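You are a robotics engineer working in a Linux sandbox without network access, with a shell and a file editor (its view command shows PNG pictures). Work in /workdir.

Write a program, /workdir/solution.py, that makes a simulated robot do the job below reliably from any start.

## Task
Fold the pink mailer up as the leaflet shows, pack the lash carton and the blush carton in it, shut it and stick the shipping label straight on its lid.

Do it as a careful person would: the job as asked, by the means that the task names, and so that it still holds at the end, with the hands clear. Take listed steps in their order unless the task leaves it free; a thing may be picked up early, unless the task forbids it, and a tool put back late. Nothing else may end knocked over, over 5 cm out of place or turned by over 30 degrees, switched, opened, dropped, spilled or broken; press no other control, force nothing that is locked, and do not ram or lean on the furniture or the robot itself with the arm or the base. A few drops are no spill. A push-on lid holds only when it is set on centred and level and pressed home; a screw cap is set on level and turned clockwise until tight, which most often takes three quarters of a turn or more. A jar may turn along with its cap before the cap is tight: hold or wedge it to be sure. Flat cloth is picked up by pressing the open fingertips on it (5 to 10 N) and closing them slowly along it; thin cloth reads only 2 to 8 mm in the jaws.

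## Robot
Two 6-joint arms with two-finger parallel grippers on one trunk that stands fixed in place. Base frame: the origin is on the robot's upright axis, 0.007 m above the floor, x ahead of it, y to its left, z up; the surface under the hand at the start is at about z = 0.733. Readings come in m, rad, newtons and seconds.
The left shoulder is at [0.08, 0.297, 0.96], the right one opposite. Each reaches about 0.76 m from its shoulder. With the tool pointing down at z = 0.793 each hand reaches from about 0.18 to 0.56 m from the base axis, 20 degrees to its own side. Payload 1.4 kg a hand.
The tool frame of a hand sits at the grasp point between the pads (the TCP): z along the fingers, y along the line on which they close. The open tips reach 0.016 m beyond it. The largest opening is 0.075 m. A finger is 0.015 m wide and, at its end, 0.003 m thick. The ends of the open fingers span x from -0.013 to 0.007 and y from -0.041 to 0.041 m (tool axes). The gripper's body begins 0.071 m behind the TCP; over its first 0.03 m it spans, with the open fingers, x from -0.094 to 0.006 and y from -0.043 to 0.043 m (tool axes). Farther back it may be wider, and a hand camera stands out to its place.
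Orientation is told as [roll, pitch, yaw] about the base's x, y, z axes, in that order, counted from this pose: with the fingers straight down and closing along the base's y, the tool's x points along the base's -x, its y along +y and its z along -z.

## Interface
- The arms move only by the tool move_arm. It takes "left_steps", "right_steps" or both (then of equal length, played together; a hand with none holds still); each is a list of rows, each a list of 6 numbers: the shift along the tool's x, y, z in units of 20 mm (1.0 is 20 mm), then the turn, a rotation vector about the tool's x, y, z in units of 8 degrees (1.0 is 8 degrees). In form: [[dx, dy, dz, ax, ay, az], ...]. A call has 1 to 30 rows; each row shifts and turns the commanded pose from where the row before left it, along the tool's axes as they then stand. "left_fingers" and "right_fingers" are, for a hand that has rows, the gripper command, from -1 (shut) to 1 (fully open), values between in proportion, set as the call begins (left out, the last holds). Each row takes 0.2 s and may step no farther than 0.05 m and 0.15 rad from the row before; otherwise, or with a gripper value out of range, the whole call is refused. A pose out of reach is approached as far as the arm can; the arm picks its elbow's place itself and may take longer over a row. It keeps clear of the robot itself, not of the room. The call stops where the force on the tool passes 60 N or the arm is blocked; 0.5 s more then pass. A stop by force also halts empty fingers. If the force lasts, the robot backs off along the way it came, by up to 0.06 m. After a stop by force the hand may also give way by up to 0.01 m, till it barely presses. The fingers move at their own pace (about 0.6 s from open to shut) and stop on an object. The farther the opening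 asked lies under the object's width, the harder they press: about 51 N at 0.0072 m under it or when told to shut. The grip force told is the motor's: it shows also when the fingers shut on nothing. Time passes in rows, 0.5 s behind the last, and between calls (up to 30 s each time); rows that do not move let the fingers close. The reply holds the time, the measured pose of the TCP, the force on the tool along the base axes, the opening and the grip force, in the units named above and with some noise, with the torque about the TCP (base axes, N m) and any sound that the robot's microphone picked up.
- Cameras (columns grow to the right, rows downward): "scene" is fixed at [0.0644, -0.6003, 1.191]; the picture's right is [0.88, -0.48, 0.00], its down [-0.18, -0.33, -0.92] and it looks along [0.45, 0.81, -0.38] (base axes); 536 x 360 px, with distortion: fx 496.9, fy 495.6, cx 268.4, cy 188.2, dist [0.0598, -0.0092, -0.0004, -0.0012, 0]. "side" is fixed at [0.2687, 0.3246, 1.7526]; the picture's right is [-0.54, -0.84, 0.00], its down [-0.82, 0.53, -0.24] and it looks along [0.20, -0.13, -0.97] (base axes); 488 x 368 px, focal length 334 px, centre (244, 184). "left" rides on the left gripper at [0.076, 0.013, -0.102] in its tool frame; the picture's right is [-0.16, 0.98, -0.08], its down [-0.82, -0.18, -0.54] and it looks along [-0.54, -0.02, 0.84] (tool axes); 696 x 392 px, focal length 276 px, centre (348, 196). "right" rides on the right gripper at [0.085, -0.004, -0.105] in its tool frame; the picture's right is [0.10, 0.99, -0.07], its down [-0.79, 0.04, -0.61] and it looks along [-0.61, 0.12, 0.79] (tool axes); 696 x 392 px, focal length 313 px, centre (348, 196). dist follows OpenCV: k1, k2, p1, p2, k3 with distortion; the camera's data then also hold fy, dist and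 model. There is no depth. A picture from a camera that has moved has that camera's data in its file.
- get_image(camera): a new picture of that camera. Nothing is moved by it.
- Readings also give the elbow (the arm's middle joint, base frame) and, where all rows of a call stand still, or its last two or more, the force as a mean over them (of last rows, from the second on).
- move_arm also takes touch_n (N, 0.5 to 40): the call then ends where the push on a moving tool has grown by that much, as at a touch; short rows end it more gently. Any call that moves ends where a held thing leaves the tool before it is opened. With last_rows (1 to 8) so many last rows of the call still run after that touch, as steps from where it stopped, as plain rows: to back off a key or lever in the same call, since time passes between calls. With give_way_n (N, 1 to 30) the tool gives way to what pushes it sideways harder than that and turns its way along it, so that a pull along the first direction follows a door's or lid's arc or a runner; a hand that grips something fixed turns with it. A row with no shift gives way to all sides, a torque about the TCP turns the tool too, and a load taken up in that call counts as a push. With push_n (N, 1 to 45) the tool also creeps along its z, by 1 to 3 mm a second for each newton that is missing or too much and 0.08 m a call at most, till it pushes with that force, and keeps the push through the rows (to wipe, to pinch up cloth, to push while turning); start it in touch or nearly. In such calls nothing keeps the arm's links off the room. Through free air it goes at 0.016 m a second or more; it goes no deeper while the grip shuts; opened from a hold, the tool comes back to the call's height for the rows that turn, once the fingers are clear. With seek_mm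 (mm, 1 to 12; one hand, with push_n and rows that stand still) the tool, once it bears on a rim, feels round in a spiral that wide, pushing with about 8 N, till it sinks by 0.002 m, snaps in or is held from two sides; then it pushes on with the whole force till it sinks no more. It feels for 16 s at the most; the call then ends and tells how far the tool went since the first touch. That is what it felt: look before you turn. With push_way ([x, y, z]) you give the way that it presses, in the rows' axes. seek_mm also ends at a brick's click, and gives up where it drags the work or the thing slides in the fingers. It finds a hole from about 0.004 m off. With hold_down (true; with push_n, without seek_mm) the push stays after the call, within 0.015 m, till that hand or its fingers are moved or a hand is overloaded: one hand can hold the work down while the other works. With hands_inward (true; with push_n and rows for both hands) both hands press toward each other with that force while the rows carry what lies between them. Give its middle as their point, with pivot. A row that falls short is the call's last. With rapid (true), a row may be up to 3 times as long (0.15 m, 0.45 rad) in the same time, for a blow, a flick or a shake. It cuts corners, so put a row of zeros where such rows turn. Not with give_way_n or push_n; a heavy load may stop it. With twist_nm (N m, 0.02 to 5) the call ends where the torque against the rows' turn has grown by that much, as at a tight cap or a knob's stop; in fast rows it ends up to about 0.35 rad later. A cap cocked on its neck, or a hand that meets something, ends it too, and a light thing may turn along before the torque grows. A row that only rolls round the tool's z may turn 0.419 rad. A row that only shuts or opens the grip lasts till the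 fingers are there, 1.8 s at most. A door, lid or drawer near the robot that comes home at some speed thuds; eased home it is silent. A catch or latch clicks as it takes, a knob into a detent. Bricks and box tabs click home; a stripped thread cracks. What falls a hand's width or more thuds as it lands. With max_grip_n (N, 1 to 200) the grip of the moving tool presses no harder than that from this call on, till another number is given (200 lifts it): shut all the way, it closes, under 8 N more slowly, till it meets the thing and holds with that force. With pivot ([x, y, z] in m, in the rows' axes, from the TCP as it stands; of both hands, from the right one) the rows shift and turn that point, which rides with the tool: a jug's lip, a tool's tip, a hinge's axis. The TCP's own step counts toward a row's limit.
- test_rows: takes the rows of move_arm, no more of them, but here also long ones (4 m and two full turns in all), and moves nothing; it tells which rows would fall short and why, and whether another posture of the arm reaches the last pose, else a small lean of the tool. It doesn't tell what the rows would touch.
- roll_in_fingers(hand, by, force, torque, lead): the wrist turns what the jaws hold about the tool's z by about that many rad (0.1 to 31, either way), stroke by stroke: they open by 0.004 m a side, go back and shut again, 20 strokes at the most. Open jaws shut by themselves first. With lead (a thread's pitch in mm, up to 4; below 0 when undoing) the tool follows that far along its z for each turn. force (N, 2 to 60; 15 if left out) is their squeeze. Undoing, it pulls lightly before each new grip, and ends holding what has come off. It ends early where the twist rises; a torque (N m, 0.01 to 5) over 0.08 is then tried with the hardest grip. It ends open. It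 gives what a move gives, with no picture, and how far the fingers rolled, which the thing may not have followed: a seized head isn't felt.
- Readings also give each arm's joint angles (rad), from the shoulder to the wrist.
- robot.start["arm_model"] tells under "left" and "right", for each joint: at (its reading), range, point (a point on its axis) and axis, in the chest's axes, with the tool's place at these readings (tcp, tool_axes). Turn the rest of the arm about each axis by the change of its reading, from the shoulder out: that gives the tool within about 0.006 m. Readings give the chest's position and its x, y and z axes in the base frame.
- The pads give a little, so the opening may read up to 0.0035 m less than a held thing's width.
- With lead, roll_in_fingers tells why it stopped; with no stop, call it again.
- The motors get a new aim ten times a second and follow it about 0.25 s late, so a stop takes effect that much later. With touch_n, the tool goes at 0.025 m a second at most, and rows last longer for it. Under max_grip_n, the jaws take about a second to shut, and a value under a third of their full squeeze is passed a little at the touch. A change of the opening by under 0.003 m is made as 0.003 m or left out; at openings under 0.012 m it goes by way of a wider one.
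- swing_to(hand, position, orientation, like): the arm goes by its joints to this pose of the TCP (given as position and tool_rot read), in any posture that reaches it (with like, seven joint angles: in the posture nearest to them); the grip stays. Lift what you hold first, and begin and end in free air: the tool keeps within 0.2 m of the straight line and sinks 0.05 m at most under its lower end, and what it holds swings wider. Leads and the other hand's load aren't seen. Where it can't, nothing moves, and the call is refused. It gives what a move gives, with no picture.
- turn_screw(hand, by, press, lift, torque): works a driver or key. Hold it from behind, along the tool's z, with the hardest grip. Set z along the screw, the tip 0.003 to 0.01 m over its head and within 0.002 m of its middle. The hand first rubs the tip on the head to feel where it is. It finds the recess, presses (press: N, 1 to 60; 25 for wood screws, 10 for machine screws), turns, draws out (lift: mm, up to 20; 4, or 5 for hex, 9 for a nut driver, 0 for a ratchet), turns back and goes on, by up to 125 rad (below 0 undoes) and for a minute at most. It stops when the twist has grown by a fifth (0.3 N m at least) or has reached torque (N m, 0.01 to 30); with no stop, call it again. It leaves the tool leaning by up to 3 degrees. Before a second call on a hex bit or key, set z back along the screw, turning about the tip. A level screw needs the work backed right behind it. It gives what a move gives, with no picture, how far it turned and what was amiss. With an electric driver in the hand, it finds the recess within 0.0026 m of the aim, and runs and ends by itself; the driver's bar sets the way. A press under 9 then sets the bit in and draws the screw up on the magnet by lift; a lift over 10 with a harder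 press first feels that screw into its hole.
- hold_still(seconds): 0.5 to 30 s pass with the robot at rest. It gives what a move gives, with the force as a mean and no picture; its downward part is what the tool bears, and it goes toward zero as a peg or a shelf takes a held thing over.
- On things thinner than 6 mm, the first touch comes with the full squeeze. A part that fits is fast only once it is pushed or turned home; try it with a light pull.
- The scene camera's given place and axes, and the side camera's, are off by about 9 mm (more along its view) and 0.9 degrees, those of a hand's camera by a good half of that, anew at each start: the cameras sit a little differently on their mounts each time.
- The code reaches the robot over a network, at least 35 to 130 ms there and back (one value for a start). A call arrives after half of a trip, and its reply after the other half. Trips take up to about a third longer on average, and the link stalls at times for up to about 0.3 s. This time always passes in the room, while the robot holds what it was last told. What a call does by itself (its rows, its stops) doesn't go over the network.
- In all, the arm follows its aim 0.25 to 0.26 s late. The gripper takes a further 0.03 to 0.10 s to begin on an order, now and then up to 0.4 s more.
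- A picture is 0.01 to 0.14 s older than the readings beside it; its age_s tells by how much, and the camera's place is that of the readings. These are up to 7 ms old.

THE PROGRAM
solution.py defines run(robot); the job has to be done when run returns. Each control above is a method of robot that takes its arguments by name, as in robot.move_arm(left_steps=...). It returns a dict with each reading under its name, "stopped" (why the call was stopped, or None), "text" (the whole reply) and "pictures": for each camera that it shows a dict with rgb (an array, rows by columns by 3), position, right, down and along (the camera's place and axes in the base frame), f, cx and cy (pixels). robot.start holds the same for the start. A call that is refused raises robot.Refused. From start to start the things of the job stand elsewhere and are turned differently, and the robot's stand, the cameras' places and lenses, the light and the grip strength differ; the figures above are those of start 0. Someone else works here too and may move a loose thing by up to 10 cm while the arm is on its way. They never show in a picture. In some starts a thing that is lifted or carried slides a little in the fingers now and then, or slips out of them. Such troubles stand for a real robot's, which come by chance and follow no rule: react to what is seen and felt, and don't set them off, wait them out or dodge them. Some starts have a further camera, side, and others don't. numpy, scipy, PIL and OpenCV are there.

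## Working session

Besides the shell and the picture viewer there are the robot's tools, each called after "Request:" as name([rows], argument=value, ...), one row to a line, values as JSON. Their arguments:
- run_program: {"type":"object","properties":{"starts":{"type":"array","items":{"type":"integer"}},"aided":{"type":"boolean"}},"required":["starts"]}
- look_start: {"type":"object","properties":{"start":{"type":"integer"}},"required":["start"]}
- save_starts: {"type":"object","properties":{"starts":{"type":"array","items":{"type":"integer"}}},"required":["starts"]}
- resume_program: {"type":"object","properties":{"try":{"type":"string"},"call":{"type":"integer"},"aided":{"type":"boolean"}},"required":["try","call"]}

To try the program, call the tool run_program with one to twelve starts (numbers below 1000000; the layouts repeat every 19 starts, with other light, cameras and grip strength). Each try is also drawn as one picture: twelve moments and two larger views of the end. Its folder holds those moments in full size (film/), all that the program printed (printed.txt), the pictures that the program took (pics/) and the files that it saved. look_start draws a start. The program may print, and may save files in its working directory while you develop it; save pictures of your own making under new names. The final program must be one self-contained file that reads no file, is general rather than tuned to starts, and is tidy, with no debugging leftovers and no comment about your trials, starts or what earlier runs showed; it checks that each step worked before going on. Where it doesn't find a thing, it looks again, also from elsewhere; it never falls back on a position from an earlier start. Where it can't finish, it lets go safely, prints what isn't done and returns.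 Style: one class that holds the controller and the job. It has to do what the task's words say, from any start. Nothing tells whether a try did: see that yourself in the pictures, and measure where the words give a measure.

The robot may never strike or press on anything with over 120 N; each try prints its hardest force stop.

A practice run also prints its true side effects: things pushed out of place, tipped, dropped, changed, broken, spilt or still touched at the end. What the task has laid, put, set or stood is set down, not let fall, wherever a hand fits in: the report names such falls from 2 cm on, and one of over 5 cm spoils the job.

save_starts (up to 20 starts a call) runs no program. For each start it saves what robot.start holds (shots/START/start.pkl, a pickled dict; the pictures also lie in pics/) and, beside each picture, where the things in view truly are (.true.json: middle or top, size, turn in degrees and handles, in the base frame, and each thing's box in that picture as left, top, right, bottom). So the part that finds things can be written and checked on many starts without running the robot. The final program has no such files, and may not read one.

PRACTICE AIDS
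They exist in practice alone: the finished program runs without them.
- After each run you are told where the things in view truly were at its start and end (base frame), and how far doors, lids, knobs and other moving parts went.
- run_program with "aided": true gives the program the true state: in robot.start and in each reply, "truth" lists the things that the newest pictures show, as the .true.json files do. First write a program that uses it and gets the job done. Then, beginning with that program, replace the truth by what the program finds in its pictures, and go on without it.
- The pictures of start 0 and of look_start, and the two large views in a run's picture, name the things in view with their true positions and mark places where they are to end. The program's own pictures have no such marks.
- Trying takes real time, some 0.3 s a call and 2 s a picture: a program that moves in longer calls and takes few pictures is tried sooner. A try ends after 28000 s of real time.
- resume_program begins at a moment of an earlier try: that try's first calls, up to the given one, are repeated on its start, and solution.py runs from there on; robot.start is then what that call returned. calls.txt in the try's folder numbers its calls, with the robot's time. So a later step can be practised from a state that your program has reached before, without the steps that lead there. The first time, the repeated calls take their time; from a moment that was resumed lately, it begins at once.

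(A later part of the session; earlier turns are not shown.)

```bash
cd /workdir && ./last.sh
```

```text
## runs/036_start9
resumed /workdir/runs/008_start9/state_23_cal.pkl
[25 28.8] 42 20 150 a l[-230 -119 21] F[ 2 -1 2] w0.0 box[0 0 0] -0 
[26 29.9]  b l[-176 -120 19] F[-1 2 -2] w0.0 box[0 0 0] -0 
[28 32.0] 42 9 150 a l[-230 -119 11] F[1 1 1] w0.0 box[0 0 0] -0 
[29 33.0]  b l[-176 -120 10] F[-1 1 -2] w0.0 box[0 0 0] -0 
[31 35.4] 42 5 150 a l[-229 -120  6] F[ 2 -2 2] w0.0 box[0 0 0] -0 
[32 36.4]  b l[-176 -120  6] F[-2 2 -2] w0.0 box[0 0 0] -0 
[34 38.8] 42 3 40 a l[-230 -119  5] F[ 0 -1 1] w0.0 box[0 0 0] -0 
[35 40.8]  b l[-177 -120  2] F[-0 1 -0] w0.0 box[0 0 0] -0 
[37 43.2] 42 3 150 a l[-231 -119  4] F[ 0 -1 1] w0.0 box[0 0 0] -0 
[38 44.2]  b l[-178 -117  2] F[-2 1 -1] w0.0 box[0 0 0] -0 
[40 47.3] 20 1 150 a l[-231 -120  1] F[ 0 -2 3] w0.0 box[0 0 0] -0 
[41 48.3]  b l[-180 -116  2] F[-1 -1 2] w0.0 box[0 0 0] -0 
[43 50.7] 20 1 40 a l[-231 -120  1] F[-0 -0 4] w0.0 box[0 0 0] -0 
[44 52.7]  b l[-186 -119  1] F[-5 -0 7] w0.0 box[0 0 0] -0 
[46 55.5] 0 0 150 a l[-230 -120  1] F[-1 -2 3] w0.0 box[0 0 0] -0 
[47 56.5]  b l[-184 -122  1] F[-2 -3 1] w0.0 box[0 0 0] -0 
[49 59.7] -30 2 150 a l[-230 -118  3] F[3 4 1] w0.0 box[0 0 0] -0 
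[50 60.7]  b l[-178 -121  3] F[-4 -3 2] w0.0 box[0 0 0] -0 
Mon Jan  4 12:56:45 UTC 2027
```

```bash
cd /workdir && cat > dev/e13.py <<'E'
def experiment(j,tag):
    def point(angle, radius=50, pull=0, press=0,dy=0,dz=0):
        frame = folded({"front": angle})["front"]
        return j.near("left", carry(frame, (-36, -56.5 - radius, -2))+[0,dy,dz], slant(42, 68), (-1, 0, 0), frame[:3, :3] @ [0, press, pull])
    for dy,dz,sp in ((0,45,100),(0,5,100),(0,0,30),(0,0,100),(0,0,100)):
        try:
            j.move(fingers={'left':0},left=[point(50,120),point(20,85,dy=dy,dz=dz),point(6,80,dy=dy,dz=dz)]); status(j,f'{dy} {dz} {sp} a','left','right')
            j.move(speed=sp,left=[point(7,52,dy=dy,dz=dz),point(12,45,2,3,dy=dy,dz=dz)]); status(j,'   b','left')
        except RuntimeError as e: status(j,'   STOP','left','right')
        j.move(left=[point(12,60,dz=dz),point(12,85,dz=dz)])
E
./build.sh dev/e13.py
```

```text
(no output)
```

Request:
resume_program(try="033_start9", call=37, aided=true)

```text
start 9: the program ran to its end; ended at 73 s after 15 calls; force stops 0; side effects: order box is still touched; picture: runs/037_start9/film.png
truly, at the start (base frame, m): pink mailer middle [0.439, 0.037, 0.74], turned -90.0 degrees; lash carton middle [0.579, 0.375, 0.748], turned 176.0 degrees; pink mailer inside top [0.443, 0.037, 0.742], turned -90.0 degrees; blush carton middle [0.628, 0.262, 0.748], turned -131.0 degrees; shipping label middle [0.562, -0.211, 0.814], turned -124.0 degrees; pink mailer right front ear middle [0.353, -0.083, 0.74], turned to -0.0 degrees (shut 90.0, open 0.0); pink mailer right outer wall middle [0.44, -0.093, 0.74], turned to -0.0 degrees (shut 90.0, open 0.0); pink mailer right wall top middle [0.44, -0.128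, 0.74], turned to 0.0 degrees (shut 90.0, open 0.0); pink mailer right inner wall middle [0.44, -0.162, 0.74], turned to 0.0 degrees (shut 90.0, open 0.0); pink mailer front wall middle [0.352, 0.037, 0.74], turned to 0.0 degrees (shut 90.0, open 0.0); pink mailer right back ear middle [0.526, -0.083, 0.74], turned to 0.0 degrees (shut 90.0, open 0.0); pink mailer back wall middle [0.528, 0.037, 0.74], turned to -0.0 degrees (shut 90.0, open 0.0); pink mailer left front ear middle [0.353, 0.157, 0.74], turned to -0.0 degrees (shut 90.0, open 0.0); label feeder middle [0.596, -0.234, 0.776], turned -124.0 degrees; pink mailer left outer wall middle [0.439, 0.167, 0.74], turned to -0.0 degrees (shut 90.0, open 0.0); pink mailer right lid wing middle [0.614, -0.073, 0.74], turned to 0.0 degrees (shut 90.0, open 0.0)
truly, at the end (base frame, m): pink mailer middle [0.449, 0.039, 0.74], turned -93.0 degrees; lash carton middle [0.579, 0.375, 0.748], turned 176.0 degrees; pink mailer inside top [0.453, 0.039, 0.742], turned -93.0 degrees; blush carton middle [0.628, 0.262, 0.748], turned -131.0 degrees; shipping label middle [0.562, -0.211, 0.814], turned -124.0 degrees; pink mailer back wall middle [0.537, 0.035, 0.741], turned to 0.0 degrees (shut 90.0, open 0.0); pink mailer front wall middle [0.364, 0.043, 0.752], turned to 21.7 degrees (shut 90.0, open 0.0); pink mailer left front ear middle [0.374, 0.16, 0.761], turned to 24.0 degrees (shut 90.0, open 0.0); pink mailer right outer wall middle [0.443, -0.091, 0.741], turned to 0.0 degrees (shut 90.0, open 0.0); pink mailer right back ear middle [0.53, -0.085, 0.741], turned to 0.1 degrees (shut 90.0, open 0.0); pink mailer right front ear middle [0.359, -0.077, 0.752], turned to 0.0 degrees (shut 90.0, open 0.0); pink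 mailer left outer wall middle [0.455, 0.169, 0.741], turned to 0.0 degrees (shut 90.0, open 0.0); pink mailer right wall top middle [0.442, -0.126, 0.741], turned to -0.0 degrees (shut 90.0, open 0.0); pink mailer left back ear middle [0.541, 0.155, 0.741], turned to 0.0 degrees (shut 90.0, open 0.0); pink mailer lid middle [0.623, 0.031, 0.741], turned to -0.0 degrees (shut 90.0, open 0.0); pink mailer right lid wing middle [0.619, -0.079, 0.741], turned to 0.0 degrees (shut 90.0, open 0.0)
truly, parts that move: pink mailer right front ear turns from 90 (shut) to 0 (open) degrees: -0 at the start, -0 to -0 on the way, 0 at the end; pink mailer right outer wall turns from 90 (shut) to 0 (open) degrees: -0 at the start, -0 to 0.1 on the way, 0 at the end; pink mailer right wall top turns from 90 (shut) to 0 (open) degrees: 0 at the start, 0 to 0 on the way, -0 at the end; pink mailer right inner wall turns from 90 (shut) to 0 (open) degrees: 0 at the start, 0 to 0 on the way, 0 at the end; pink mailer front wall turns from 90 (shut) to 0 (open) degrees: 0 at the start, 0 to 24.2 on the way, 21.7 at the end; pink mailer right back ear turns from 90 (shut) to 0 (open) degrees: 0 at the start, 0 to 0.1 on the way, 0.1 at the end; pink mailer back wall turns from 90 (shut) to 0 (open) degrees: -0 at the start, -0 to -0 on the way, 0 at the end; pink mailer left front ear turns from 90 (shut) to 0 (open) degrees: -0 at the start, -0 to 24.1 on the way, 24 at the end
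```

```bash
cd /workdir && ./last.sh
```

```text
## runs/037_start9
resumed /workdir/runs/033_start9/state_37_front0.pkl
[38 52.6] 0 45 100 a l[ -36 -136 54] F[-0 -0 3] w0.0 r[ 6 12 -7] F[ 4 -4 31] w0.0 box[0 0 0] -0 fw=22 lfe=24
[39 53.8]  b l[-34 -90 64] F[ 0 -1 1] w0.0 box[0 0 0] -0 fw=22 lfe=24
[41 56.4] 0 5 100 a l[ -33 -138 14] F[0 0 2] w0.0 r[ 6 12 -7] F[ 4 -5 30] w0.0 box[0 0 0] -0 fw=22 lfe=24
[42 57.7]  b l[ -41 -103 13] F[ 1 -4 -3] w0.0 box[-1 4 0] -1 fw=24 lfe=24
[44 60.9] 0 0 30 a l[ -36 -136  9] F[ 1 -1 3] w0.0 r[ 6 15 -7] F[ 4 -3 30] w0.0 box[-1 4 0] -1 fw=22 lfe=24
[45 62.9]  b l[ -39 -101  8] F[-0 -0 -4] w0.0 box[-1 5 0] -2 fw=22 lfe=24
[47 66.0] 0 0 100 a l[ -35 -137 10] F[ 1 -2 2] w0.0 r[ 5 16 -7] F[ 4 -2 30] w0.0 box[-1 5 0] -2 fw=22 lfe=24
[48 67.2]  b l[-39 -99 11] F[-1 -4 -1] w0.0 box[-2 6 0] -2 fw=24 lfe=24
[50 70.3] 0 0 100 a l[ -36 -137  8] F[ 1 -0 3] w0.0 r[ 5 17 -7] F[ 3 -3 31] w0.0 box[-2 6 0] -2 fw=22 lfe=24
[51 71.5]  b l[-37 -99 12] F[-1 -4 -1] w0.0 box[-2 7 0] -3 fw=24 lfe=24
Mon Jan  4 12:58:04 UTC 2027
```

```bash
cd /workdir && sed -i 's/point(20, 85), point(6, 80)\])/point(20, 85), point(9, 80)])/; s/left=\[point(7, 52), point(12, 45, 2, 3), point(25, 47, 5, 3)/left=[point(13, 52), point(17, 45, 2, 3), point(27, 47, 5, 3)/' src/e_fold.py && ./build.sh dev/e10.py dev/chain.py
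```

```text
(no output)
```

Request:
resume_program(try="033_start9", call=37, aided=true)

```text
start 9: the program ran to its end; ended at 74 s after 11 calls; force stops 0; side effects: order box is still touched; picture: runs/038_start9/film.png
truly, at the start (base frame, m): pink mailer middle [0.439, 0.037, 0.74], turned -90.0 degrees; lash carton middle [0.579, 0.375, 0.748], turned 176.0 degrees; pink mailer inside top [0.443, 0.037, 0.742], turned -90.0 degrees; blush carton middle [0.628, 0.262, 0.748], turned -131.0 degrees; shipping label middle [0.562, -0.211, 0.814], turned -124.0 degrees; pink mailer right front ear middle [0.353, -0.083, 0.74], turned to -0.0 degrees (shut 90.0, open 0.0); pink mailer right outer wall middle [0.44, -0.093, 0.74], turned to -0.0 degrees (shut 90.0, open 0.0); pink mailer right wall top middle [0.44, -0.128, 0.74], turned to 0.0 degrees (shut 90.0, open 0.0); pink mailer right inner wall middle [0.44, -0.162, 0.74], turned to 0.0 degrees (shut 90.0, open 0.0); pink mailer front wall middle [0.352, 0.037, 0.74], turned to 0.0 degrees (shut 90.0, open 0.0); pink mailer right back ear middle [0.526, -0.083, 0.74], turned to 0.0 degrees (shut 90.0, open 0.0); pink mailer back wall middle [0.528, 0.037, 0.74], turned to -0.0 degrees (shut 90.0, open 0.0); pink mailer left front ear middle [0.353, 0.157, 0.74], turned to -0.0 degrees (shut 90.0, open 0.0); label feeder middle [0.596, -0.234, 0.776], turned -124.0 degrees; pink mailer left outer wall middle [0.439, 0.167, 0.74], turned to -0.0 degrees (shut 90.0, open 0.0); pink mailer right lid wing middle [0.614, -0.073, 0.74], turned to 0.0 degrees (shut 90.0, open 0.0)
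truly, at the end (base frame, m): pink mailer middle [0.459, 0.041, 0.74], turned -97.0 degrees; lash carton middle [0.579, 0.375, 0.748], turned 176.0 degrees; pink mailer inside top [0.463, 0.04, 0.742], turned -97.0 degrees; blush carton middle [0.628, 0.262, 0.748], turned -131.0 degrees; shipping label middle [0.562, -0.211, 0.814], turned -124.0 degrees; pink mailer left back ear middle [0.56, 0.148, 0.748], turned to 16.4 degrees (shut 90.0, open 0.0); pink mailer back wall middle [0.547, 0.03, 0.741], turned to 0.0 degrees (shut 90.0, open 0.0); pink mailer left wall top middle [0.48, 0.205, 0.741], turned to -0.0 degrees (shut 90.0, open 0.0); pink mailer left outer wall middle [0.475, 0.17, 0.741], turned to 0.0 degrees (shut 90.0, open 0.0); pink mailer left inner wall middle [0.484, 0.239, 0.741], turned to -0.0 degrees (shut 90.0, open 0.0); pink mailer front wall middle [0.379, 0.051, 0.76], turned to 38.6 degrees (shut 90.0, open 0.0); pink mailer right outer wall middle [0.443, -0.088, 0.741], turned to 0.1 degrees (shut 90.0, open 0.0); pink mailer left lid wing middle [0.646, 0.129, 0.741], turned to 0.0 degrees (shut 90.0, open 0.0); pink mailer right back ear middle [0.53, -0.089, 0.741], turned to 0.2 degrees (shut 90.0, open 0.0); pink mailer right front ear middle [0.365, -0.068, 0.759], turned to 0.0 degrees (shut 90.0, open 0.0); pink mailer right wall top middle [0.439, -0.123, 0.741], turned to 0.0 degrees (shut 90.0, open 0.0)
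truly, parts that move: pink mailer right front ear turns from 90 (shut) to 0 (open) degrees: -0 at the start, -0 to -0 on the way, 0 at the end; pink mailer right outer wall turns from 90 (shut) to 0 (open) degrees: -0 at the start, -0 to 0.1 on the way, 0.1 at the end; pink mailer right wall top turns from 90 (shut) to 0 (open) degrees: 0 at the start, 0 to 0 on the way, 0 at the end; pink mailer right inner wall turns from 90 (shut) to 0 (open) degrees: 0 at the start, 0 to 0 on the way, 0 at the end; pink mailer front wall turns from 90 (shut) to 0 (open) degrees: 0 at the start, 0 to 70.1 on the way, 38.6 at the end; pink mailer right back ear turns from 90 (shut) to 0 (open) degrees: 0 at the start, 0 to 0.2 on the way, 0.2 at the end; pink mailer back wall turns from 90 (shut) to 0 (open) degrees: -0 at the start, -0 to -0 on the way, 0 at the end; pink mailer left front ear turns from 90 (shut) to 0 (open) degrees: -0 at the start, -0 to 24.1 on the way, 23.9 at the end
```

```bash
cd /workdir && ./last.sh
```

```text
## runs/038_start9
resumed /workdir/runs/033_start9/state_37_front0.pkl
[39 54.6] 45 l[-42 -87 34] F[ 1 -0 -2] w0.0 box[-1 5 0] -2 fw=48 lfe=24
[40 55.8] 100 l[-51 -64 37] F[-3 -6 1] w0.0 box[-4 13 0] -6 fw=60 lfe=24
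[41 56.8] 140 l[-52 -41 12] F[ 2 -5 3] w0.0 box[-4 17 0] -7 fw=70 lfe=24
[43 64.3] off l[ -37 -101 110] F[-0 1 -2] w0.0 box[-4 17 0] -7 fw=39 lfe=24
[44 64.3] seen box[-4 17 0] -7 fw=39 lfe=24
== state 44 front
[47 72.2] V True l[-129 81 38] F[-6 -4 3] w0.0 box[ 0 -0 0] -0 fw=39 lbe=42
command:351 <move:368 <pinch:618 <start_wall:633 <<lambda>:771 <experiment:778 RuntimeError("the left hand can't reach [558. 181. 768.]")
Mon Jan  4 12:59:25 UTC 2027
```

```bash
cd /workdir && cat > dev/e13.py <<'E'
def experiment(j,tag):
    if tag is None: j.calibrate()
    out=[]
    for (x,y),lean,head,cam in (((330,170),36,10,-170),((400,150),35,60,-105),((340,170),5,0,-90),((420,150),45,40,-90),((380,150),25,90,-130)):
        def P(h,z,f=(0,0,0)):
            s=SIDE[h]; M=np.diag([1,s,1])@turn(2,-90*DEG); return spot(BASE,(x,s*y+30,j.table+z),aimed(M@slant(lean,head),M@slant(90,cam)),f)
        j.move(fingers={h:0 for h in SIDE},speed=200,**{h:[P(h,50),P(h,10)] for h in SIDE}); j.settle(*SIDE); seq=[]
        for f in ((0,0,-4),(0,0,-12),(0,0,-24),(6,0,-20),(-6,0,-20),(0,6,-20),(0,-6,-20),(0,0,-5)):
            j.move(**{h:[P(h,3,np.array(f)*[1,SIDE[h],1])] for h in SIDE})
            seq.append({h:(j.read_joints(h),arm_joints(h,j.aim[h])[0],j.tip(h)[:3,3],j.force(h),np.array(j.reading[h+'_torque']),j.goal[h]) for h in SIDE}|{'box':true_box(j.robot.T)})
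        out.append(seq); j.move(**{h:[P(h,3),P(h,50)] for h in SIDE})
    pickle.dump(out,open('give.pkl','wb'))
E
sed -i 's/((330,170),36/((330,230),36/; s/((400,150),35/((360,230),35/; s/((340,170),5/((340,230),5/; s/((420,150),45/((530,190),45/; s/((380,150),25/((530,190),25/' dev/e13.py; ./build.sh dev/e13.py
```

```text
(no output)
```

Request:
resume_program(try="008_start9", call=23, aided=true)

```text
start 9: the program ran to its end; ended at 51 s after 22 calls; force stops 0; side effects: none; picture: runs/039_start9/film.png
truly, at the start (base frame, m): pink mailer middle [0.439, 0.037, 0.74], turned -90.0 degrees; lash carton middle [0.579, 0.375, 0.748], turned 176.0 degrees; pink mailer inside top [0.443, 0.037, 0.742], turned -90.0 degrees; blush carton middle [0.628, 0.262, 0.748], turned -131.0 degrees; shipping label middle [0.562, -0.211, 0.814], turned -124.0 degrees; pink mailer right front ear middle [0.353, -0.083, 0.74], turned to -0.0 degrees (shut 90.0, open 0.0); pink mailer right outer wall middle [0.44, -0.093, 0.74], turned to -0.0 degrees (shut 90.0, open 0.0); pink mailer right wall top middle [0.44, -0.128, 0.74], turned to 0.0 degrees (shut 90.0, open 0.0); pink mailer right inner wall middle [0.44, -0.162, 0.74], turned to 0.0 degrees (shut 90.0, open 0.0); pink mailer front wall middle [0.352, 0.037, 0.74], turned to 0.0 degrees (shut 90.0, open 0.0); pink mailer right back ear middle [0.526, -0.083, 0.74], turned to 0.0 degrees (shut 90.0, open 0.0); pink mailer back wall middle [0.528, 0.037, 0.74], turned to -0.0 degrees (shut 90.0, open 0.0); pink mailer left front ear middle [0.353, 0.157, 0.74], turned to -0.0 degrees (shut 90.0, open 0.0); label feeder middle [0.596, -0.234, 0.776], turned -124.0 degrees; pink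 mailer left outer wall middle [0.439, 0.167, 0.74], turned to -0.0 degrees (shut 90.0, open 0.0); pink mailer right lid wing middle [0.614, -0.073, 0.74], turned to 0.0 degrees (shut 90.0, open 0.0)
truly, at the end (base frame, m): pink mailer middle [0.439, 0.037, 0.74], turned -90.0 degrees; lash carton middle [0.579, 0.375, 0.748], turned 176.0 degrees; pink mailer inside top [0.443, 0.037, 0.742], turned -90.0 degrees; blush carton middle [0.628, 0.262, 0.748], turned -131.0 degrees; shipping label middle [0.562, -0.211, 0.814], turned -124.0 degrees; pink mailer left inner wall middle [0.439, 0.236, 0.74], turned to 0.0 degrees (shut 90.0, open 0.0); pink mailer right inner wall middle [0.44, -0.162, 0.74], turned to 0.0 degrees (shut 90.0, open 0.0); pink mailer left wall top middle [0.439, 0.202, 0.74], turned to 0.0 degrees (shut 90.0, open 0.0); pink mailer left front ear middle [0.353, 0.157, 0.74], turned to -0.0 degrees (shut 90.0, open 0.0); pink mailer right wall top middle [0.44, -0.128, 0.74], turned to 0.0 degrees (shut 90.0, open 0.0); pink mailer right front ear middle [0.353, -0.083, 0.74], turned to -0.0 degrees (shut 90.0, open 0.0); pink mailer left outer wall middle [0.439, 0.167, 0.74], turned to -0.0 degrees (shut 90.0, open 0.0); pink mailer right outer wall middle [0.44, -0.093, 0.74], turned to -0.0 degrees (shut 90.0, open 0.0); pink mailer left back ear middle [0.526, 0.157, 0.74], turned to 0.0 degrees (shut 90.0, open 0.0); pink mailer right back ear middle [0.526, -0.083, 0.74], turned to 0.0 degrees (shut 90.0, open 0.0); pink mailer front wall middle [0.352, 0.037, 0.74], turned to 0.0 degrees (shut 90.0, open 0.0)
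truly, parts that move: pink mailer right front ear turns from 90 (shut) to 0 (open) degrees: -0 at the start, -0 to -0 on the way, -0 at the end; pink mailer right outer wall turns from 90 (shut) to 0 (open) degrees: -0 at the start, -0 to -0 on the way, -0 at the end; pink mailer right wall top turns from 90 (shut) to 0 (open) degrees: 0 at the start, 0 to 0 on the way, 0 at the end; pink mailer right inner wall turns from 90 (shut) to 0 (open) degrees: 0 at the start, 0 to 0 on the way, 0 at the end; pink mailer front wall turns from 90 (shut) to 0 (open) degrees: 0 at the start, 0 to 0 on the way, 0 at the end; pink mailer right back ear turns from 90 (shut) to 0 (open) degrees: 0 at the start, 0 to 0 on the way, 0 at the end; pink mailer back wall turns from 90 (shut) to 0 (open) degrees: -0 at the start, -0 to -0 on the way, -0 at the end; pink mailer left front ear turns from 90 (shut) to 0 (open) degrees: -0 at the start, -0 to -0 on the way, -0 at the end
```

```bash
cd /workdir && ./last.sh; cat > t14.py <<'E'
from lib import *
O=pickle.load(open('runs/039_start9/give.pkl','rb'))
D=[]
for seq in O:
  for h in SIDE:
    rows=[]
    for s in seq:
        q,c,tip,F,Tq,goal=s[h]; fr=arm_frames(h,q); J=joint_torques(fr,tip,np.eye(3)); rows.append((J,tip,goal[1],F,c-q))
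    D.append(rows); print(h,*[(r[1]-rows[0][1]).round().astype(int) for r in rows[1:]])
def res(x,src,ret=False):
    out=[]
    for rows in D:
        P=[]
        for J,tip,push,F,e in rows:
            tau=J@(push if src==0 else -F)/1e3 if src<2 else e*STIFFNESS/1e3
            P.append(tip-J.T@((x[:6]*tau+x[6:]*np.tanh(tau/.3))*DEG))
        P=np.array(P); out.append(P-P.mean(0))
    return np.r_[np.ravel(out),x*.5]
for src in range(3):
    f=least_squares(res,np.zeros(12),args=(src,),loss='soft_l1'); print(src,(f.x*100).round(),np.sqrt((f.fun**2).mean()),np.sqrt((res(f.x*0,src)**2).mean()))
    f=least_squares(lambda x:res(np.r_[x,np.zeros(6)],src),np.zeros(6),loss='soft_l1'); print(src,(f.x*100).round(),np.sqrt((f.fun**2).mean()))
E
python3 t14.py
```

```text
## runs/039_start9
resumed /workdir/runs/008_start9/state_23_cal.pkl
   ! 45 50.7 ["left hand out of reach, approached as far as the arm can: row 2 (row 2: the arm would meet the robot's body; short by 0.02 m and 0.07 rad)", "right hand out of reach, approached as far as the arm can: row 2 (row 2: the arm would meet the robot's body; short by 0.026 m and 0.087 rad)"]
send:392 <move:372 <experiment:766 RuntimeError('a move fell short (out of reach)')
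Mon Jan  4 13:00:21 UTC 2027Traceback (most recent call last):
  File "/workdir/t14.py", line 2, in <module>
    O=pickle.load(open('runs/039_start9/give.pkl','rb'))
                  ~~~~^^^^^^^^^^^^^^^^^^^^^^^^^^^^^^^^^
FileNotFoundError: [Errno 2] No such file or directory: 'runs/039_start9/give.pkl'
```

```bash
cd /workdir && sed -i 's/((340,230),5/((370,250),12/; s/^    pickle.dump(out/        pickle.dump(out/; s/((530,190),45/((490,255),45/; s/((530,190),25/((480,255),25/' dev/e13.py; ./build.sh dev/e13.py
```

```text
(no output)
```

Request:
resume_program(try="008_start9", call=23, aided=true)

```text
start 9: the program ran to its end; ended at 47 s after 18 calls; force stops 0; side effects: none; picture: runs/040_start9/film.png
truly, at the start (base frame, m): pink mailer middle [0.439, 0.037, 0.74], turned -90.0 degrees; lash carton middle [0.579, 0.375, 0.748], turned 176.0 degrees; pink mailer inside top [0.443, 0.037, 0.742], turned -90.0 degrees; blush carton middle [0.628, 0.262, 0.748], turned -131.0 degrees; shipping label middle [0.562, -0.211, 0.814], turned -124.0 degrees; pink mailer right front ear middle [0.353, -0.083, 0.74], turned to -0.0 degrees (shut 90.0, open 0.0); pink mailer right outer wall middle [0.44, -0.093, 0.74], turned to -0.0 degrees (shut 90.0, open 0.0); pink mailer right wall top middle [0.44, -0.128, 0.74], turned to 0.0 degrees (shut 90.0, open 0.0); pink mailer right inner wall middle [0.44, -0.162, 0.74], turned to 0.0 degrees (shut 90.0, open 0.0); pink mailer front wall middle [0.352, 0.037, 0.74], turned to 0.0 degrees (shut 90.0, open 0.0); pink mailer right back ear middle [0.526, -0.083, 0.74], turned to 0.0 degrees (shut 90.0, open 0.0); pink mailer back wall middle [0.528, 0.037, 0.74], turned to -0.0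 degrees (shut 90.0, open 0.0); pink mailer left front ear middle [0.353, 0.157, 0.74], turned to -0.0 degrees (shut 90.0, open 0.0); label feeder middle [0.596, -0.234, 0.776], turned -124.0 degrees; pink mailer left outer wall middle [0.439, 0.167, 0.74], turned to -0.0 degrees (shut 90.0, open 0.0); pink mailer right lid wing middle [0.614, -0.073, 0.74], turned to 0.0 degrees (shut 90.0, open 0.0)
truly, at the end (base frame, m): pink mailer middle [0.439, 0.037, 0.74], turned -90.0 degrees; lash carton middle [0.579, 0.375, 0.748], turned 176.0 degrees; pink mailer inside top [0.443, 0.037, 0.742], turned -90.0 degrees; blush carton middle [0.628, 0.262, 0.748], turned -131.0 degrees; shipping label middle [0.562, -0.211, 0.814], turned -124.0 degrees; pink mailer left inner wall middle [0.439, 0.236, 0.74], turned to 0.0 degrees (shut 90.0, open 0.0); pink mailer right inner wall middle [0.44, -0.162, 0.74], turned to 0.0 degrees (shut 90.0, open 0.0); pink mailer left wall top middle [0.439, 0.202, 0.74], turned to 0.0 degrees (shut 90.0, open 0.0); pink mailer left front ear middle [0.353, 0.157, 0.74], turned to -0.0 degrees (shut 90.0, open 0.0); pink mailer right wall top middle [0.44, -0.128, 0.74], turned to 0.0 degrees (shut 90.0, open 0.0); pink mailer right front ear middle [0.353, -0.083, 0.74], turned to -0.0 degrees (shut 90.0, open 0.0); pink mailer left outer wall middle [0.439, 0.167, 0.74], turned to -0.0 degrees (shut 90.0, open 0.0); pink mailer right outer wall middle [0.44, -0.093, 0.74], turned to -0.0 degrees (shut 90.0, open 0.0); pink mailer left back ear middle [0.526, 0.157, 0.74], turned to 0.0 degrees (shut 90.0, open 0.0); pink mailer right back ear middle [0.526, -0.083, 0.74], turned to 0.0 degrees (shut 90.0, open 0.0); pink mailer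 front wall middle [0.352, 0.037, 0.74], turned to 0.0 degrees (shut 90.0, open 0.0)
truly, parts that move: pink mailer right front ear turns from 90 (shut) to 0 (open) degrees: -0 at the start, -0 to -0 on the way, -0 at the end; pink mailer right outer wall turns from 90 (shut) to 0 (open) degrees: -0 at the start, -0 to -0 on the way, -0 at the end; pink mailer right wall top turns from 90 (shut) to 0 (open) degrees: 0 at the start, 0 to 0 on the way, 0 at the end; pink mailer right inner wall turns from 90 (shut) to 0 (open) degrees: 0 at the start, 0 to 0 on the way, 0 at the end; pink mailer front wall turns from 90 (shut) to 0 (open) degrees: 0 at the start, 0 to 0 on the way, 0 at the end; pink mailer right back ear turns from 90 (shut) to 0 (open) degrees: 0 at the start, 0 to 0 on the way, 0 at the end; pink mailer back wall turns from 90 (shut) to 0 (open) degrees: -0 at the start, -0 to -0 on the way, -0 at the end; pink mailer left front ear turns from 90 (shut) to 0 (open) degrees: -0 at the start, -0 to -0 on the way, -0 at the end
```

```bash
cd /workdir && ./last.sh; sed -i 's/039_/040_/' t14.py; python3 t14.py
```

```text
## runs/040_start9
resumed /workdir/runs/008_start9/state_23_cal.pkl
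   ! 41 47.2 ["right hand out of reach, approached as far as the arm can: row 2 (row 2: the arm would meet the robot's body; short by 0.004 m and 0.017 rad)"]
send:392 <move:372 <experiment:766 RuntimeError('a move fell short (out of reach)')
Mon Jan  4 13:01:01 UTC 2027
left [-1  0 -1] [-2  0 -3] [ 0  1 -2] [-6 -1 -3] [-1  3 -3] [-2 -3 -2] [0 0 0]
right [-1  0 -1] [-2 -2 -3] [ 1 -2 -1] [-7  0 -4] [ 0 -3 -2] [-1  2 -1] [0 0 0]
0 [ 20.   9.   2.  58.  24.  25.   9. -74. -21. -35.   2. 100.] 0.32592361373891515 1.444196588835083
0 [28. 10.  1. 33. 23. 49.] 0.48999605803641016
1 [ 31.  11.   2.  26.  32.   4.  -6.   0. -10.  -7. -21.  40.] 0.8146259723438526 1.444196588835083
1 [27. 11. -2. 30. 32. 26.] 0.8420735686230947
2 [ 43.  11.   5.  30.  25.  26. -15. -39. -17. -17. -11. 148.] 0.5121771774433225 1.444196588835083
2 [ 31.  11.   1.  27.  25. 109.] 0.5753787023599571
```

```bash
cd /workdir && sed -i 's/((360,230),35/((430,280),35/; s/((370,250),12/((440,280),5/; s/((490,255),45/((440,280),45/; s/((480,255),25/((440,280),25/; s/((330,230),36/((400,280),20/; s/,10,-170)/,10,-150)/' dev/e13.py; ./build.sh dev/e13.py; python3 rep.py; rm -f give.pkl
```

```text
took 4 s
```

Request:
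resume_program(try="008_start9", call=23, aided=true)

```text
start 9: the program ran to its end; ended at 97 s after 65 calls; force stops 0; side effects: none; picture: runs/041_start9/film.png
truly, at the start (base frame, m): pink mailer middle [0.439, 0.037, 0.74], turned -90.0 degrees; lash carton middle [0.579, 0.375, 0.748], turned 176.0 degrees; pink mailer inside top [0.443, 0.037, 0.742], turned -90.0 degrees; blush carton middle [0.628, 0.262, 0.748], turned -131.0 degrees; shipping label middle [0.562, -0.211, 0.814], turned -124.0 degrees; pink mailer right front ear middle [0.353, -0.083, 0.74], turned to -0.0 degrees (shut 90.0, open 0.0); pink mailer right outer wall middle [0.44, -0.093, 0.74], turned to -0.0 degrees (shut 90.0, open 0.0); pink mailer right wall top middle [0.44, -0.128, 0.74], turned to 0.0 degrees (shut 90.0, open 0.0); pink mailer right inner wall middle [0.44, -0.162, 0.74], turned to 0.0 degrees (shut 90.0, open 0.0); pink mailer front wall middle [0.352, 0.037, 0.74], turned to 0.0 degrees (shut 90.0, open 0.0); pink mailer right back ear middle [0.526, -0.083, 0.74], turned to 0.0 degrees (shut 90.0, open 0.0); pink mailer back wall middle [0.528, 0.037, 0.74], turned to -0.0 degrees (shut 90.0, open 0.0); pink mailer left front ear middle [0.353, 0.157, 0.74], turned to -0.0 degrees (shut 90.0, open 0.0); label feeder middle [0.596, -0.234, 0.776], turned -124.0 degrees; pink mailer left outer wall middle [0.439, 0.167, 0.74], turned to -0.0 degrees (shut 90.0, open 0.0); pink mailer right lid wing middle [0.614, -0.073, 0.74], turned to 0.0 degrees (shut 90.0, open 0.0)
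truly, at the end (base frame, m): pink mailer middle [0.439, 0.037, 0.74], turned -90.0 degrees; lash carton middle [0.579, 0.375, 0.748], turned 176.0 degrees; pink mailer inside top [0.443, 0.037, 0.742], turned -90.0 degrees; blush carton middle [0.628, 0.262, 0.748], turned -131.0 degrees; shipping label middle [0.562, -0.211, 0.814], turned -124.0 degrees; pink mailer left inner wall middle [0.439, 0.236, 0.74], turned to 0.0 degrees (shut 90.0, open 0.0); pink mailer right inner wall middle [0.44, -0.162, 0.74], turned to 0.0 degrees (shut 90.0, open 0.0); pink mailer left wall top middle [0.439, 0.202, 0.74], turned to 0.0 degrees (shut 90.0, open 0.0); pink mailer right wall top middle [0.44, -0.128, 0.74], turned to 0.0 degrees (shut 90.0, open 0.0); pink mailer left outer wall middle [0.439, 0.167, 0.74], turned to -0.0 degrees (shut 90.0, open 0.0); label feeder middle [0.596, -0.234, 0.776], turned -124.0 degrees; pink mailer right outer wall middle [0.44, -0.093, 0.74], turned to -0.0 degrees (shut 90.0, open 0.0); pink mailer left back ear middle [0.526, 0.157, 0.74], turned to 0.0 degrees (shut 90.0, open 0.0); pink mailer left front ear middle [0.353, 0.157, 0.74], turned to -0.0 degrees (shut 90.0, open 0.0); pink mailer right back ear middle [0.526, -0.083, 0.74], turned to 0.0 degrees (shut 90.0, open 0.0); pink mailer right front ear middle [0.353, -0.083, 0.74], turned to -0.0 degrees (shut 90.0, open 0.0)
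truly, parts that move: pink mailer right front ear turns from 90 (shut) to 0 (open) degrees: -0 at the start, -0 to -0 on the way, -0 at the end; pink mailer right outer wall turns from 90 (shut) to 0 (open) degrees: -0 at the start, -0 to -0 on the way, -0 at the end; pink mailer right wall top turns from 90 (shut) to 0 (open) degrees: 0 at the start, 0 to 0 on the way, 0 at the end; pink mailer right inner wall turns from 90 (shut) to 0 (open) degrees: 0 at the start, 0 to 0 on the way, 0 at the end; pink mailer front wall turns from 90 (shut) to 0 (open) degrees: 0 at the start, 0 to 0 on the way, 0 at the end; pink mailer right back ear turns from 90 (shut) to 0 (open) degrees: 0 at the start, 0 to 0 on the way, 0 at the end; pink mailer back wall turns from 90 (shut) to 0 (open) degrees: -0 at the start, -0 to -0 on the way, -0 at the end; pink mailer left front ear turns from 90 (shut) to 0 (open) degrees: -0 at the start, -0 to -0 on the way, -0 at the end
```

```bash
cd /workdir && ./last.sh; sed -i "s/^O=.*/O=sum([pickle.load(open(f'runs\/{n}_start9\/give.pkl','rb')) for n in ('040','041')],[])/" t14.py; python3 t14.py
```

```text
## runs/041_start9
resumed /workdir/runs/008_start9/state_23_cal.pkl
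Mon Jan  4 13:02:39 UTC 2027
left [-1  0 -1] [-2  0 -3] [ 0  1 -2] [-6 -1 -3] [-1  3 -3] [-2 -3 -2] [0 0 0]
right [-1  0 -1] [-2 -2 -3] [ 1 -2 -1] [-7  0 -4] [ 0 -3 -2] [-1  2 -1] [0 0 0]
left [-1  0 -1] [-1  1 -2] [ 0  0 -1] [-6  0 -3] [-1  3 -2] [-1 -4 -2] [ 0 -1  1]
right [ 0 -1 -1] [-1 -2 -3] [ 0 -1 -2] [-6  0 -4] [-1 -3 -2] [-1  3 -2] [0 0 0]
left [-1  1 -2] [-2  0 -4] [ 0  0 -2] [-6 -2 -5] [-1  3 -3] [-1 -4 -2] [ 0 -1  0]
right [-1  0 -1] [-3 -2 -4] [-1 -1 -2] [-7  0 -6] [-2 -4 -3] [-2  3 -3] [0 1 1]
left [ 0  1 -1] [-1  1 -3] [ 0  0 -1] [-4  1 -3] [-1  5 -2] [ 0 -2 -2] [0 1 0]
right [ 0  0 -2] [-1  0 -4] [ 0 -1 -3] [-4  0 -5] [ 0 -9 -4] [-2  6 -2] [-2  2  0]
left [-1  2 -2] [-1  3 -5] [ 0  2 -3] [-5  1 -6] [-1  4 -4] [-1 -2 -4] [ 0 -1  0]
right [ 0  0 -2] [-1 -1 -4] [ 0 -2 -3] [-5  1 -6] [ 0 -4 -4] [-1  2 -3] [0 1 1]
left [-1  0 -2] [-2 -1 -4] [ 0 -1 -2] [-7  0 -5] [-2  4 -3] [-1 -4 -3] [ 0 -1  0]
right [ 0 -1 -2] [-1  0 -4] [ 0 -1 -2] [-6  1 -6] [-1 -4 -3] [-1  4 -3] [ 0 -1  0]
0 [   6.    6.    3.   22.   35.    5.   15. -644.  -17.    1.   14.   70.] 0.7049359766427696 1.7979346383956887
0 [16.  7.  2. 25. 39. 90.] 0.7364228114720692
1 [ 16.  10.  -0.  26.  42. -51.  -0. -23. -12.  -3.   9.  65.] 0.921734171151946 1.7979346383956887
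1 [17. 10. -3. 25. 44. 54.] 0.9719048134854897
2 [  18.    7.    4.   18.   40.   34.   -3. -648.   -6.   -2.   10.   42.] 0.7952197278867132 1.7979346383956887
2 [19.  7.  2. 19. 46. 83.] 0.806155922816758
```

```bash
cd /workdir && python3 - <<'E'
p='src/a_head.py'; s=open(p).read()
s=s.replace("""its range and its stiffness in N mm / rad.""","""its range, its motor's stiffness in N mm / rad,
# and how far it gives, unseen by the motor, for each rad that the motor gives.""")
s=s.replace("DOWN = np.diag","GIVE = np.array([0.24, 0.11, 0.04, 0.12, 0.08, 0.1])\nDOWN = np.diag")
open(p,'w').write(s)
p='src/b_core.py'; s=open(p).read()
s=s.replace("""        return true_tool(hand, self.read_joints(hand), self.errors[hand])
""","""        joints = self.read_joints(hand)
        if self.goal[hand][1].any():
            joints -= GIVE * (arm_joints(hand, self.aim[hand])[0] - self.trim[hand] - joints)
        return true_tool(hand, joints, self.errors[hand])
""")
s=s.replace("joints = joints + self.trim[hand] + joint_torques(arm_frames(hand, joints), tip[:3, 3], push) / STIFFNESS","joints += self.trim[hand] + joint_torques(arm_frames(hand, joints), tip[:3, 3], push) * (1 + GIVE) / STIFFNESS")
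s=s.replace('''        """Takes the hands together through lists of (fingertip pose, push), at most at speed in mm/s."""
''','''        """Takes the hands together through lists of (fingertip pose, push), at most at speed in mm/s.

        A hand that has no list and holds the mailer down pushes back against the other.
        """
        for hand in set(SIDE) - set(paths):
            tip, hold = self.goal[hand]
            if hold[2] < -12:
                paths[hand] = [(tip, np.r_[-0.8 * push[:2], hold[2]]) for _, push in paths[OTHER[hand]]]
''')
open(p,'w').write(s)
p='src/e_fold.py'; s=open(p).read()
s=s.replace("point(45, 48, 6, 3)","point(45, 49, 7, 1)").replace("point(a, 50, 6, 3) for","point(a, 52, 7, 0) for").replace("point(120, 50, 6, 2), point(140, 50, 9, 1)","point(120, 52, 6), point(140, 52, 9)")
open(p,'w').write(s)
p='rep.py'; s=open(p).read()
s=s.replace('kp="{S.STIFFNESS[i]/1e3}"','kp="{S.STIFFNESS[i]/1e3/(1+S.GIVE[i])}"').replace("mut=.45","mut=.32")
s=s.replace("q=d.qpos[s.qa[h]:][:8]; F=S.arm_frames(h,q[:6])","q=d.qpos[s.qa[h]:][:8].copy(); q[:6]+=(d.ctrl[8*i:8*i+6]-q[:6])*S.GIVE/(1+S.GIVE); F=S.arm_frames(h,q[:6])")
open(p,'w').write(s)
E
sed -i "s/slant(90,-170),30)/slant(90,-170),26)/" dev/e10.py; ./build.sh dev/e10.py dev/chain.py && python3 rep.py n=9 k=2
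```

```text
[3 5.6] hold r[ 2 21 6] F[ 1 0 28] w0.0 box[-0 0 -0] -0 | R.tip>floor:13
[5 10.0] V True l[-134 -82 38] F[-8 -2 3] w0.0 box[-0 0 -0] 0 lfe=45 | R.tip>floor:14 L.tip>table:5 L.tip>left_front_ear:6
[7 13.4] before l[-148 -89 22] F[1 0 2] w30.0 box[-0 0 -0] 0 lfe=17 | R.tip>floor:14 L.tip>left_front_ear:6
[8 14.3] in l[-127 -88 23] F[-3 1 2] w30.0 box[-0 0 -0] 0 lfe=20 | R.tip>floor:14 L.tip>left_front_ear:1
[9 15.2] under l[-107 -88 28] F[-4 2 -1] w30.1 box[-0 0 -0] 0 lfe=40 | R.tip>floor:14 L.tip>left_front_ear:0 L.fing>left_front_ear:1
[10 16.1] grip l[-114 -88 19] F[ 1 -1 3] w2.5 box[-0 0 -0] 0 lfe=42 | R.tip>floor:14 L.tip>left_front_ear:7 L.fing>left_front_ear:7
[11 18.4] 50 l[-114 -65 37] F[ 1 -5 -0] w2.4 box[-0 0 -0] 0 fw=49 lfe=43 | R.tip>floor:15 L.tip>left_front_ear:15 L.fing>left_front_ear:17
[12 19.7] 22 l[-114 -81 30] F[-1 2 -1] w2.4 box[ 0 0 -0] 0 fw=22 lfe=42 | R.tip>floor:17 L.tip>left_front_ear:17 L.fing>left_front_ear:15
[14 21.0] seen box[ 0 0 -0] 0 fw=19 lfe=17 | R.tip>floor:14 L.fing>left_front_ear:1
[16 27.4] 45 l[-35 -84 41] F[ 1 -3 -7] w0.0 box[ 0 1 -0] -0 fw=58 lfe=17 | R.tip>floor:14 L.tip>front:5 L.fing>front:6
[17 28.5] 100 l[-35 -54 50] F[-0 -8 -1] w0.0 box[ 0 1 -0] -0 fw=96 lfe=17 | R.tip>floor:14 L.tip>front:6
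[18 29.4] 140 l[-34 -23 35] F[-0 -8 7] w0.0 box[ 0 1 -0] -0 fw=137 lfe=3 | R.tip>floor:15 L.tip>front:13
[20 36.3] off l[ -38 -100 111] F[-1 1 -2] w0.0 box[ 0 1 -0] -1 fw=78 lfe=17 | R.tip>floor:14 L.tip>front:9
[21 36.3] seen box[ 0 1 -0] -1 fw=78 lfe=17 | 
took 5 s
```

Request:
resume_program(try="033_start9", call=37, aided=true)

```text
start 9: the program ran to its end; ended at 74 s after 11 calls; force stops 0; side effects: order box is still touched; picture: runs/042_start9/film.png
truly, at the start (base frame, m): pink mailer middle [0.439, 0.037, 0.74], turned -90.0 degrees; lash carton middle [0.579, 0.375, 0.748], turned 176.0 degrees; pink mailer inside top [0.443, 0.037, 0.742], turned -90.0 degrees; blush carton middle [0.628, 0.262, 0.748], turned -131.0 degrees; shipping label middle [0.562, -0.211, 0.814], turned -124.0 degrees; pink mailer right front ear middle [0.353, -0.083, 0.74], turned to -0.0 degrees (shut 90.0, open 0.0); pink mailer right outer wall middle [0.44, -0.093, 0.74], turned to -0.0 degrees (shut 90.0, open 0.0); pink mailer right wall top middle [0.44, -0.128, 0.74], turned to 0.0 degrees (shut 90.0, open 0.0); pink mailer right inner wall middle [0.44, -0.162, 0.74], turned to 0.0 degrees (shut 90.0, open 0.0); pink mailer front wall middle [0.352, 0.037, 0.74], turned to 0.0 degrees (shut 90.0, open 0.0); pink mailer right back ear middle [0.526, -0.083, 0.74], turned to 0.0 degrees (shut 90.0, open 0.0); pink mailer back wall middle [0.528, 0.037, 0.74], turned to -0.0 degrees (shut 90.0, open 0.0); pink mailer left front ear middle [0.353, 0.157, 0.74], turned to -0.0 degrees (shut 90.0, open 0.0); label feeder middle [0.596, -0.234, 0.776], turned -124.0 degrees; pink mailer left outer wall middle [0.439, 0.167, 0.74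], turned to -0.0 degrees (shut 90.0, open 0.0); pink mailer right lid wing middle [0.614, -0.073, 0.74], turned to 0.0 degrees (shut 90.0, open 0.0)
truly, at the end (base frame, m): pink mailer middle [0.458, 0.043, 0.74], turned -97.0 degrees; lash carton middle [0.579, 0.375, 0.748], turned 176.0 degrees; pink mailer inside top [0.462, 0.043, 0.742], turned -97.0 degrees; blush carton middle [0.628, 0.262, 0.748], turned -131.0 degrees; shipping label middle [0.562, -0.211, 0.814], turned -124.0 degrees; pink mailer left back ear middle [0.559, 0.15, 0.749], turned to 19.2 degrees (shut 90.0, open 0.0); pink mailer back wall middle [0.545, 0.032, 0.74], turned to -0.0 degrees (shut 90.0, open 0.0); pink mailer left wall top middle [0.479, 0.207, 0.741], turned to 0.4 degrees (shut 90.0, open 0.0); pink mailer left outer wall middle [0.475, 0.172, 0.741], turned to 0.0 degrees (shut 90.0, open 0.0); pink mailer left inner wall middle [0.483, 0.241, 0.741], turned to 0.0 degrees (shut 90.0, open 0.0); pink mailer front wall middle [0.38, 0.053, 0.763], turned to 45.4 degrees (shut 90.0, open 0.0); pink mailer right outer wall middle [0.441, -0.086, 0.741], turned to 0.1 degrees (shut 90.0, open 0.0); pink mailer left lid wing middle [0.645, 0.13, 0.741], turned to 0.0 degrees (shut 90.0, open 0.0); pink mailer right back ear middle [0.528, -0.087, 0.741], turned to 0.1 degrees (shut 90.0, open 0.0); pink mailer right front ear middle [0.365, -0.066, 0.762], turned to 0.0 degrees (shut 90.0, open 0.0); pink mailer right wall top middle [0.437, -0.12, 0.741], turned to 0.0 degrees (shut 90.0, open 0.0)
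truly, parts that move: pink mailer right front ear turns from 90 (shut) to 0 (open) degrees: -0 at the start, -0 to -0 on the way, 0 at the end; pink mailer right outer wall turns from 90 (shut) to 0 (open) degrees: -0 at the start, -0 to 0.1 on the way, 0.1 at the end; pink mailer right wall top turns from 90 (shut) to 0 (open) degrees: 0 at the start, 0 to 0 on the way, 0 at the end; pink mailer right inner wall turns from 90 (shut) to 0 (open) degrees: 0 at the start, 0 to 0 on the way, 0 at the end; pink mailer front wall turns from 90 (shut) to 0 (open) degrees: 0 at the start, 0 to 86 on the way, 45.4 at the end; pink mailer right back ear turns from 90 (shut) to 0 (open) degrees: 0 at the start, 0 to 0.1 on the way, 0.1 at the end; pink mailer back wall turns from 90 (shut) to 0 (open) degrees: -0 at the start, -0 to -0 on the way, -0 at the end; pink mailer left front ear turns from 90 (shut) to 0 (open) degrees: -0 at the start, -0 to 24.1 on the way, 23.9 at the end
```

```bash
cd /workdir && ./last.sh
```

```text
## runs/042_start9
resumed /workdir/runs/033_start9/state_37_front0.pkl
[39 54.5] 45 l[-43 -85 38] F[ 2 -1 -8] w0.0 box[-1 3 0] -1 fw=54 lfe=24
[40 55.7] 100 l[-47 -57 47] F[-3 -6 0] w0.0 box[-3 6 0] -3 fw=86 lfe=24
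[41 56.7] 140 l[-53 -44 11] F[-1 -4 3] w0.0 box[-6 16 0] -7 fw=70 lfe=24
[43 64.3] off l[ -38 -104 110] F[-0 0 -2] w0.0 box[-6 16 0] -7 fw=45 lfe=24
[44 64.3] seen box[-6 16 0] -7 fw=45 lfe=24
== state 44 front
[47 72.3] V True l[-131 81 43] F[-4 4 3] w0.0 box[0 0 0] -0 fw=45 lbe=47 lfe=24
command:356 <move:380 <pinch:630 <start_wall:645 <<lambda>:783 <experiment:790 RuntimeError("the left hand can't reach [558. 183. 768.]")
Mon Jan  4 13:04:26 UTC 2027
```

```bash
cd /workdir && cat > dev/e13.py <<'E'
def experiment(j,tag):
    P=lambda z,f=0: j.near('left',(-133,-92,z),slant(5,0),push=(0,0,-f))
    j.move(fingers={'left':0},left=[j.shifted('left',(0,0,40)),P(70),P(35),P(16,2)]); status(j,'flat','left')
    j.move(left=[P(50)]); status(j,'off','left')
    j.move(left=[P(30),P(3,3)]); status(j,'down','left')
    j.move(left=[P(50)]); status(j,'off','left')
    j.move(left=[P(30),P(3,3)]); j.note(j.robot.hold_still(seconds=5)); status(j,'down','left')
    j.move(left=[P(50)]); status(j,'off','left')
    j.move(left=[P(90)]); j.fold_front_wall()
E
sed -i 's/        self.move(left=\[point(120, 52, 6), point(140, 52, 9)\])/        self.move(left=[point(112, 52, 7)]); status(self, 112, "left"); self.move(left=[point(124, 52, 7)]); status(self, 124, "left")\n        self.move(left=[point(140, 52, 9)])/' src/e_fold.py; ./build.sh dev/e13.py
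```

```text
(no output)
```

Request:
resume_program(try="033_start9", call=37, aided=true)

```text
start 9: the program ran to its end; ended at 80 s after 16 calls; force stops 0; side effects: order box is still touched; picture: runs/043_start9/film.png
truly, at the start (base frame, m): pink mailer middle [0.439, 0.037, 0.74], turned -90.0 degrees; lash carton middle [0.579, 0.375, 0.748], turned 176.0 degrees; pink mailer inside top [0.443, 0.037, 0.742], turned -90.0 degrees; blush carton middle [0.628, 0.262, 0.748], turned -131.0 degrees; shipping label middle [0.562, -0.211, 0.814], turned -124.0 degrees; pink mailer right front ear middle [0.353, -0.083, 0.74], turned to -0.0 degrees (shut 90.0, open 0.0); pink mailer right outer wall middle [0.44, -0.093, 0.74], turned to -0.0 degrees (shut 90.0, open 0.0); pink mailer right wall top middle [0.44, -0.128, 0.74], turned to 0.0 degrees (shut 90.0, open 0.0); pink mailer right inner wall middle [0.44, -0.162, 0.74], turned to 0.0 degrees (shut 90.0, open 0.0); pink mailer front wall middle [0.352, 0.037, 0.74], turned to 0.0 degrees (shut 90.0, open 0.0); pink mailer right back ear middle [0.526, -0.083, 0.74], turned to 0.0 degrees (shut 90.0, open 0.0); pink mailer back wall middle [0.528, 0.037, 0.74], turned to -0.0 degrees (shut 90.0, open 0.0); pink mailer left front ear middle [0.353, 0.157, 0.74], turned to -0.0 degrees (shut 90.0, open 0.0); label feeder middle [0.596, -0.234, 0.776], turned -124.0 degrees; pink mailer left outer wall middle [0.439, 0.167, 0.74], turned to -0.0 degrees (shut 90.0, open 0.0); pink mailer right lid wing middle [0.614, -0.073, 0.74], turned to 0.0 degrees (shut 90.0, open 0.0)
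truly, at the end (base frame, m): pink mailer middle [0.456, 0.041, 0.74], turned -96.0 degrees; lash carton middle [0.579, 0.375, 0.748], turned 176.0 degrees; pink mailer inside top [0.46, 0.041, 0.742], turned -96.0 degrees; blush carton middle [0.628, 0.262, 0.748], turned -131.0 degrees; shipping label middle [0.562, -0.211, 0.814], turned -124.0 degrees; pink mailer back wall middle [0.544, 0.032, 0.741], turned to 0.0 degrees (shut 90.0, open 0.0); pink mailer front wall middle [0.381, 0.05, 0.765], turned to 51.2 degrees (shut 90.0, open 0.0); pink mailer right outer wall middle [0.442, -0.088, 0.741], turned to 0.1 degrees (shut 90.0, open 0.0); pink mailer right back ear middle [0.53, -0.087, 0.741], turned to 0.1 degrees (shut 90.0, open 0.0); pink mailer right front ear middle [0.368, -0.07, 0.764], turned to 0.0 degrees (shut 90.0, open 0.0); pink mailer left front ear middle [0.397, 0.168, 0.767], turned to 9.4 degrees (shut 90.0, open 0.0); pink mailer left outer wall middle [0.47, 0.171, 0.741], turned to 0.0 degrees (shut 90.0, open 0.0); pink mailer right wall top middle [0.439, -0.123, 0.741], turned to -0.0 degrees (shut 90.0, open 0.0); pink mailer left back ear middle [0.555, 0.151, 0.741], turned to 0.0 degrees (shut 90.0, open 0.0); pink mailer lid middle [0.63, 0.023, 0.741], turned to -0.0 degrees (shut 90.0, open 0.0); pink mailer right lid wing middle [0.618, -0.087, 0.741], turned to 0.0 degrees (shut 90.0, open 0.0)
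truly, parts that move: pink mailer right front ear turns from 90 (shut) to 0 (open) degrees: -0 at the start, -0 to -0 on the way, 0 at the end; pink mailer right outer wall turns from 90 (shut) to 0 (open) degrees: -0 at the start, -0 to 0.1 on the way, 0.1 at the end; pink mailer right wall top turns from 90 (shut) to 0 (open) degrees: 0 at the start, 0 to 0 on the way, -0 at the end; pink mailer right inner wall turns from 90 (shut) to 0 (open) degrees: 0 at the start, 0 to 0 on the way, 0 at the end; pink mailer front wall turns from 90 (shut) to 0 (open) degrees: 0 at the start, 0 to 102.1 on the way, 51.2 at the end; pink mailer right back ear turns from 90 (shut) to 0 (open) degrees: 0 at the start, 0 to 0.1 on the way, 0.1 at the end; pink mailer back wall turns from 90 (shut) to 0 (open) degrees: -0 at the start, -0 to -0 on the way, 0 at the end; pink mailer left front ear turns from 90 (shut) to 0 (open) degrees: -0 at the start, -1.4 to 24.1 on the way, 9.4 at the end
```

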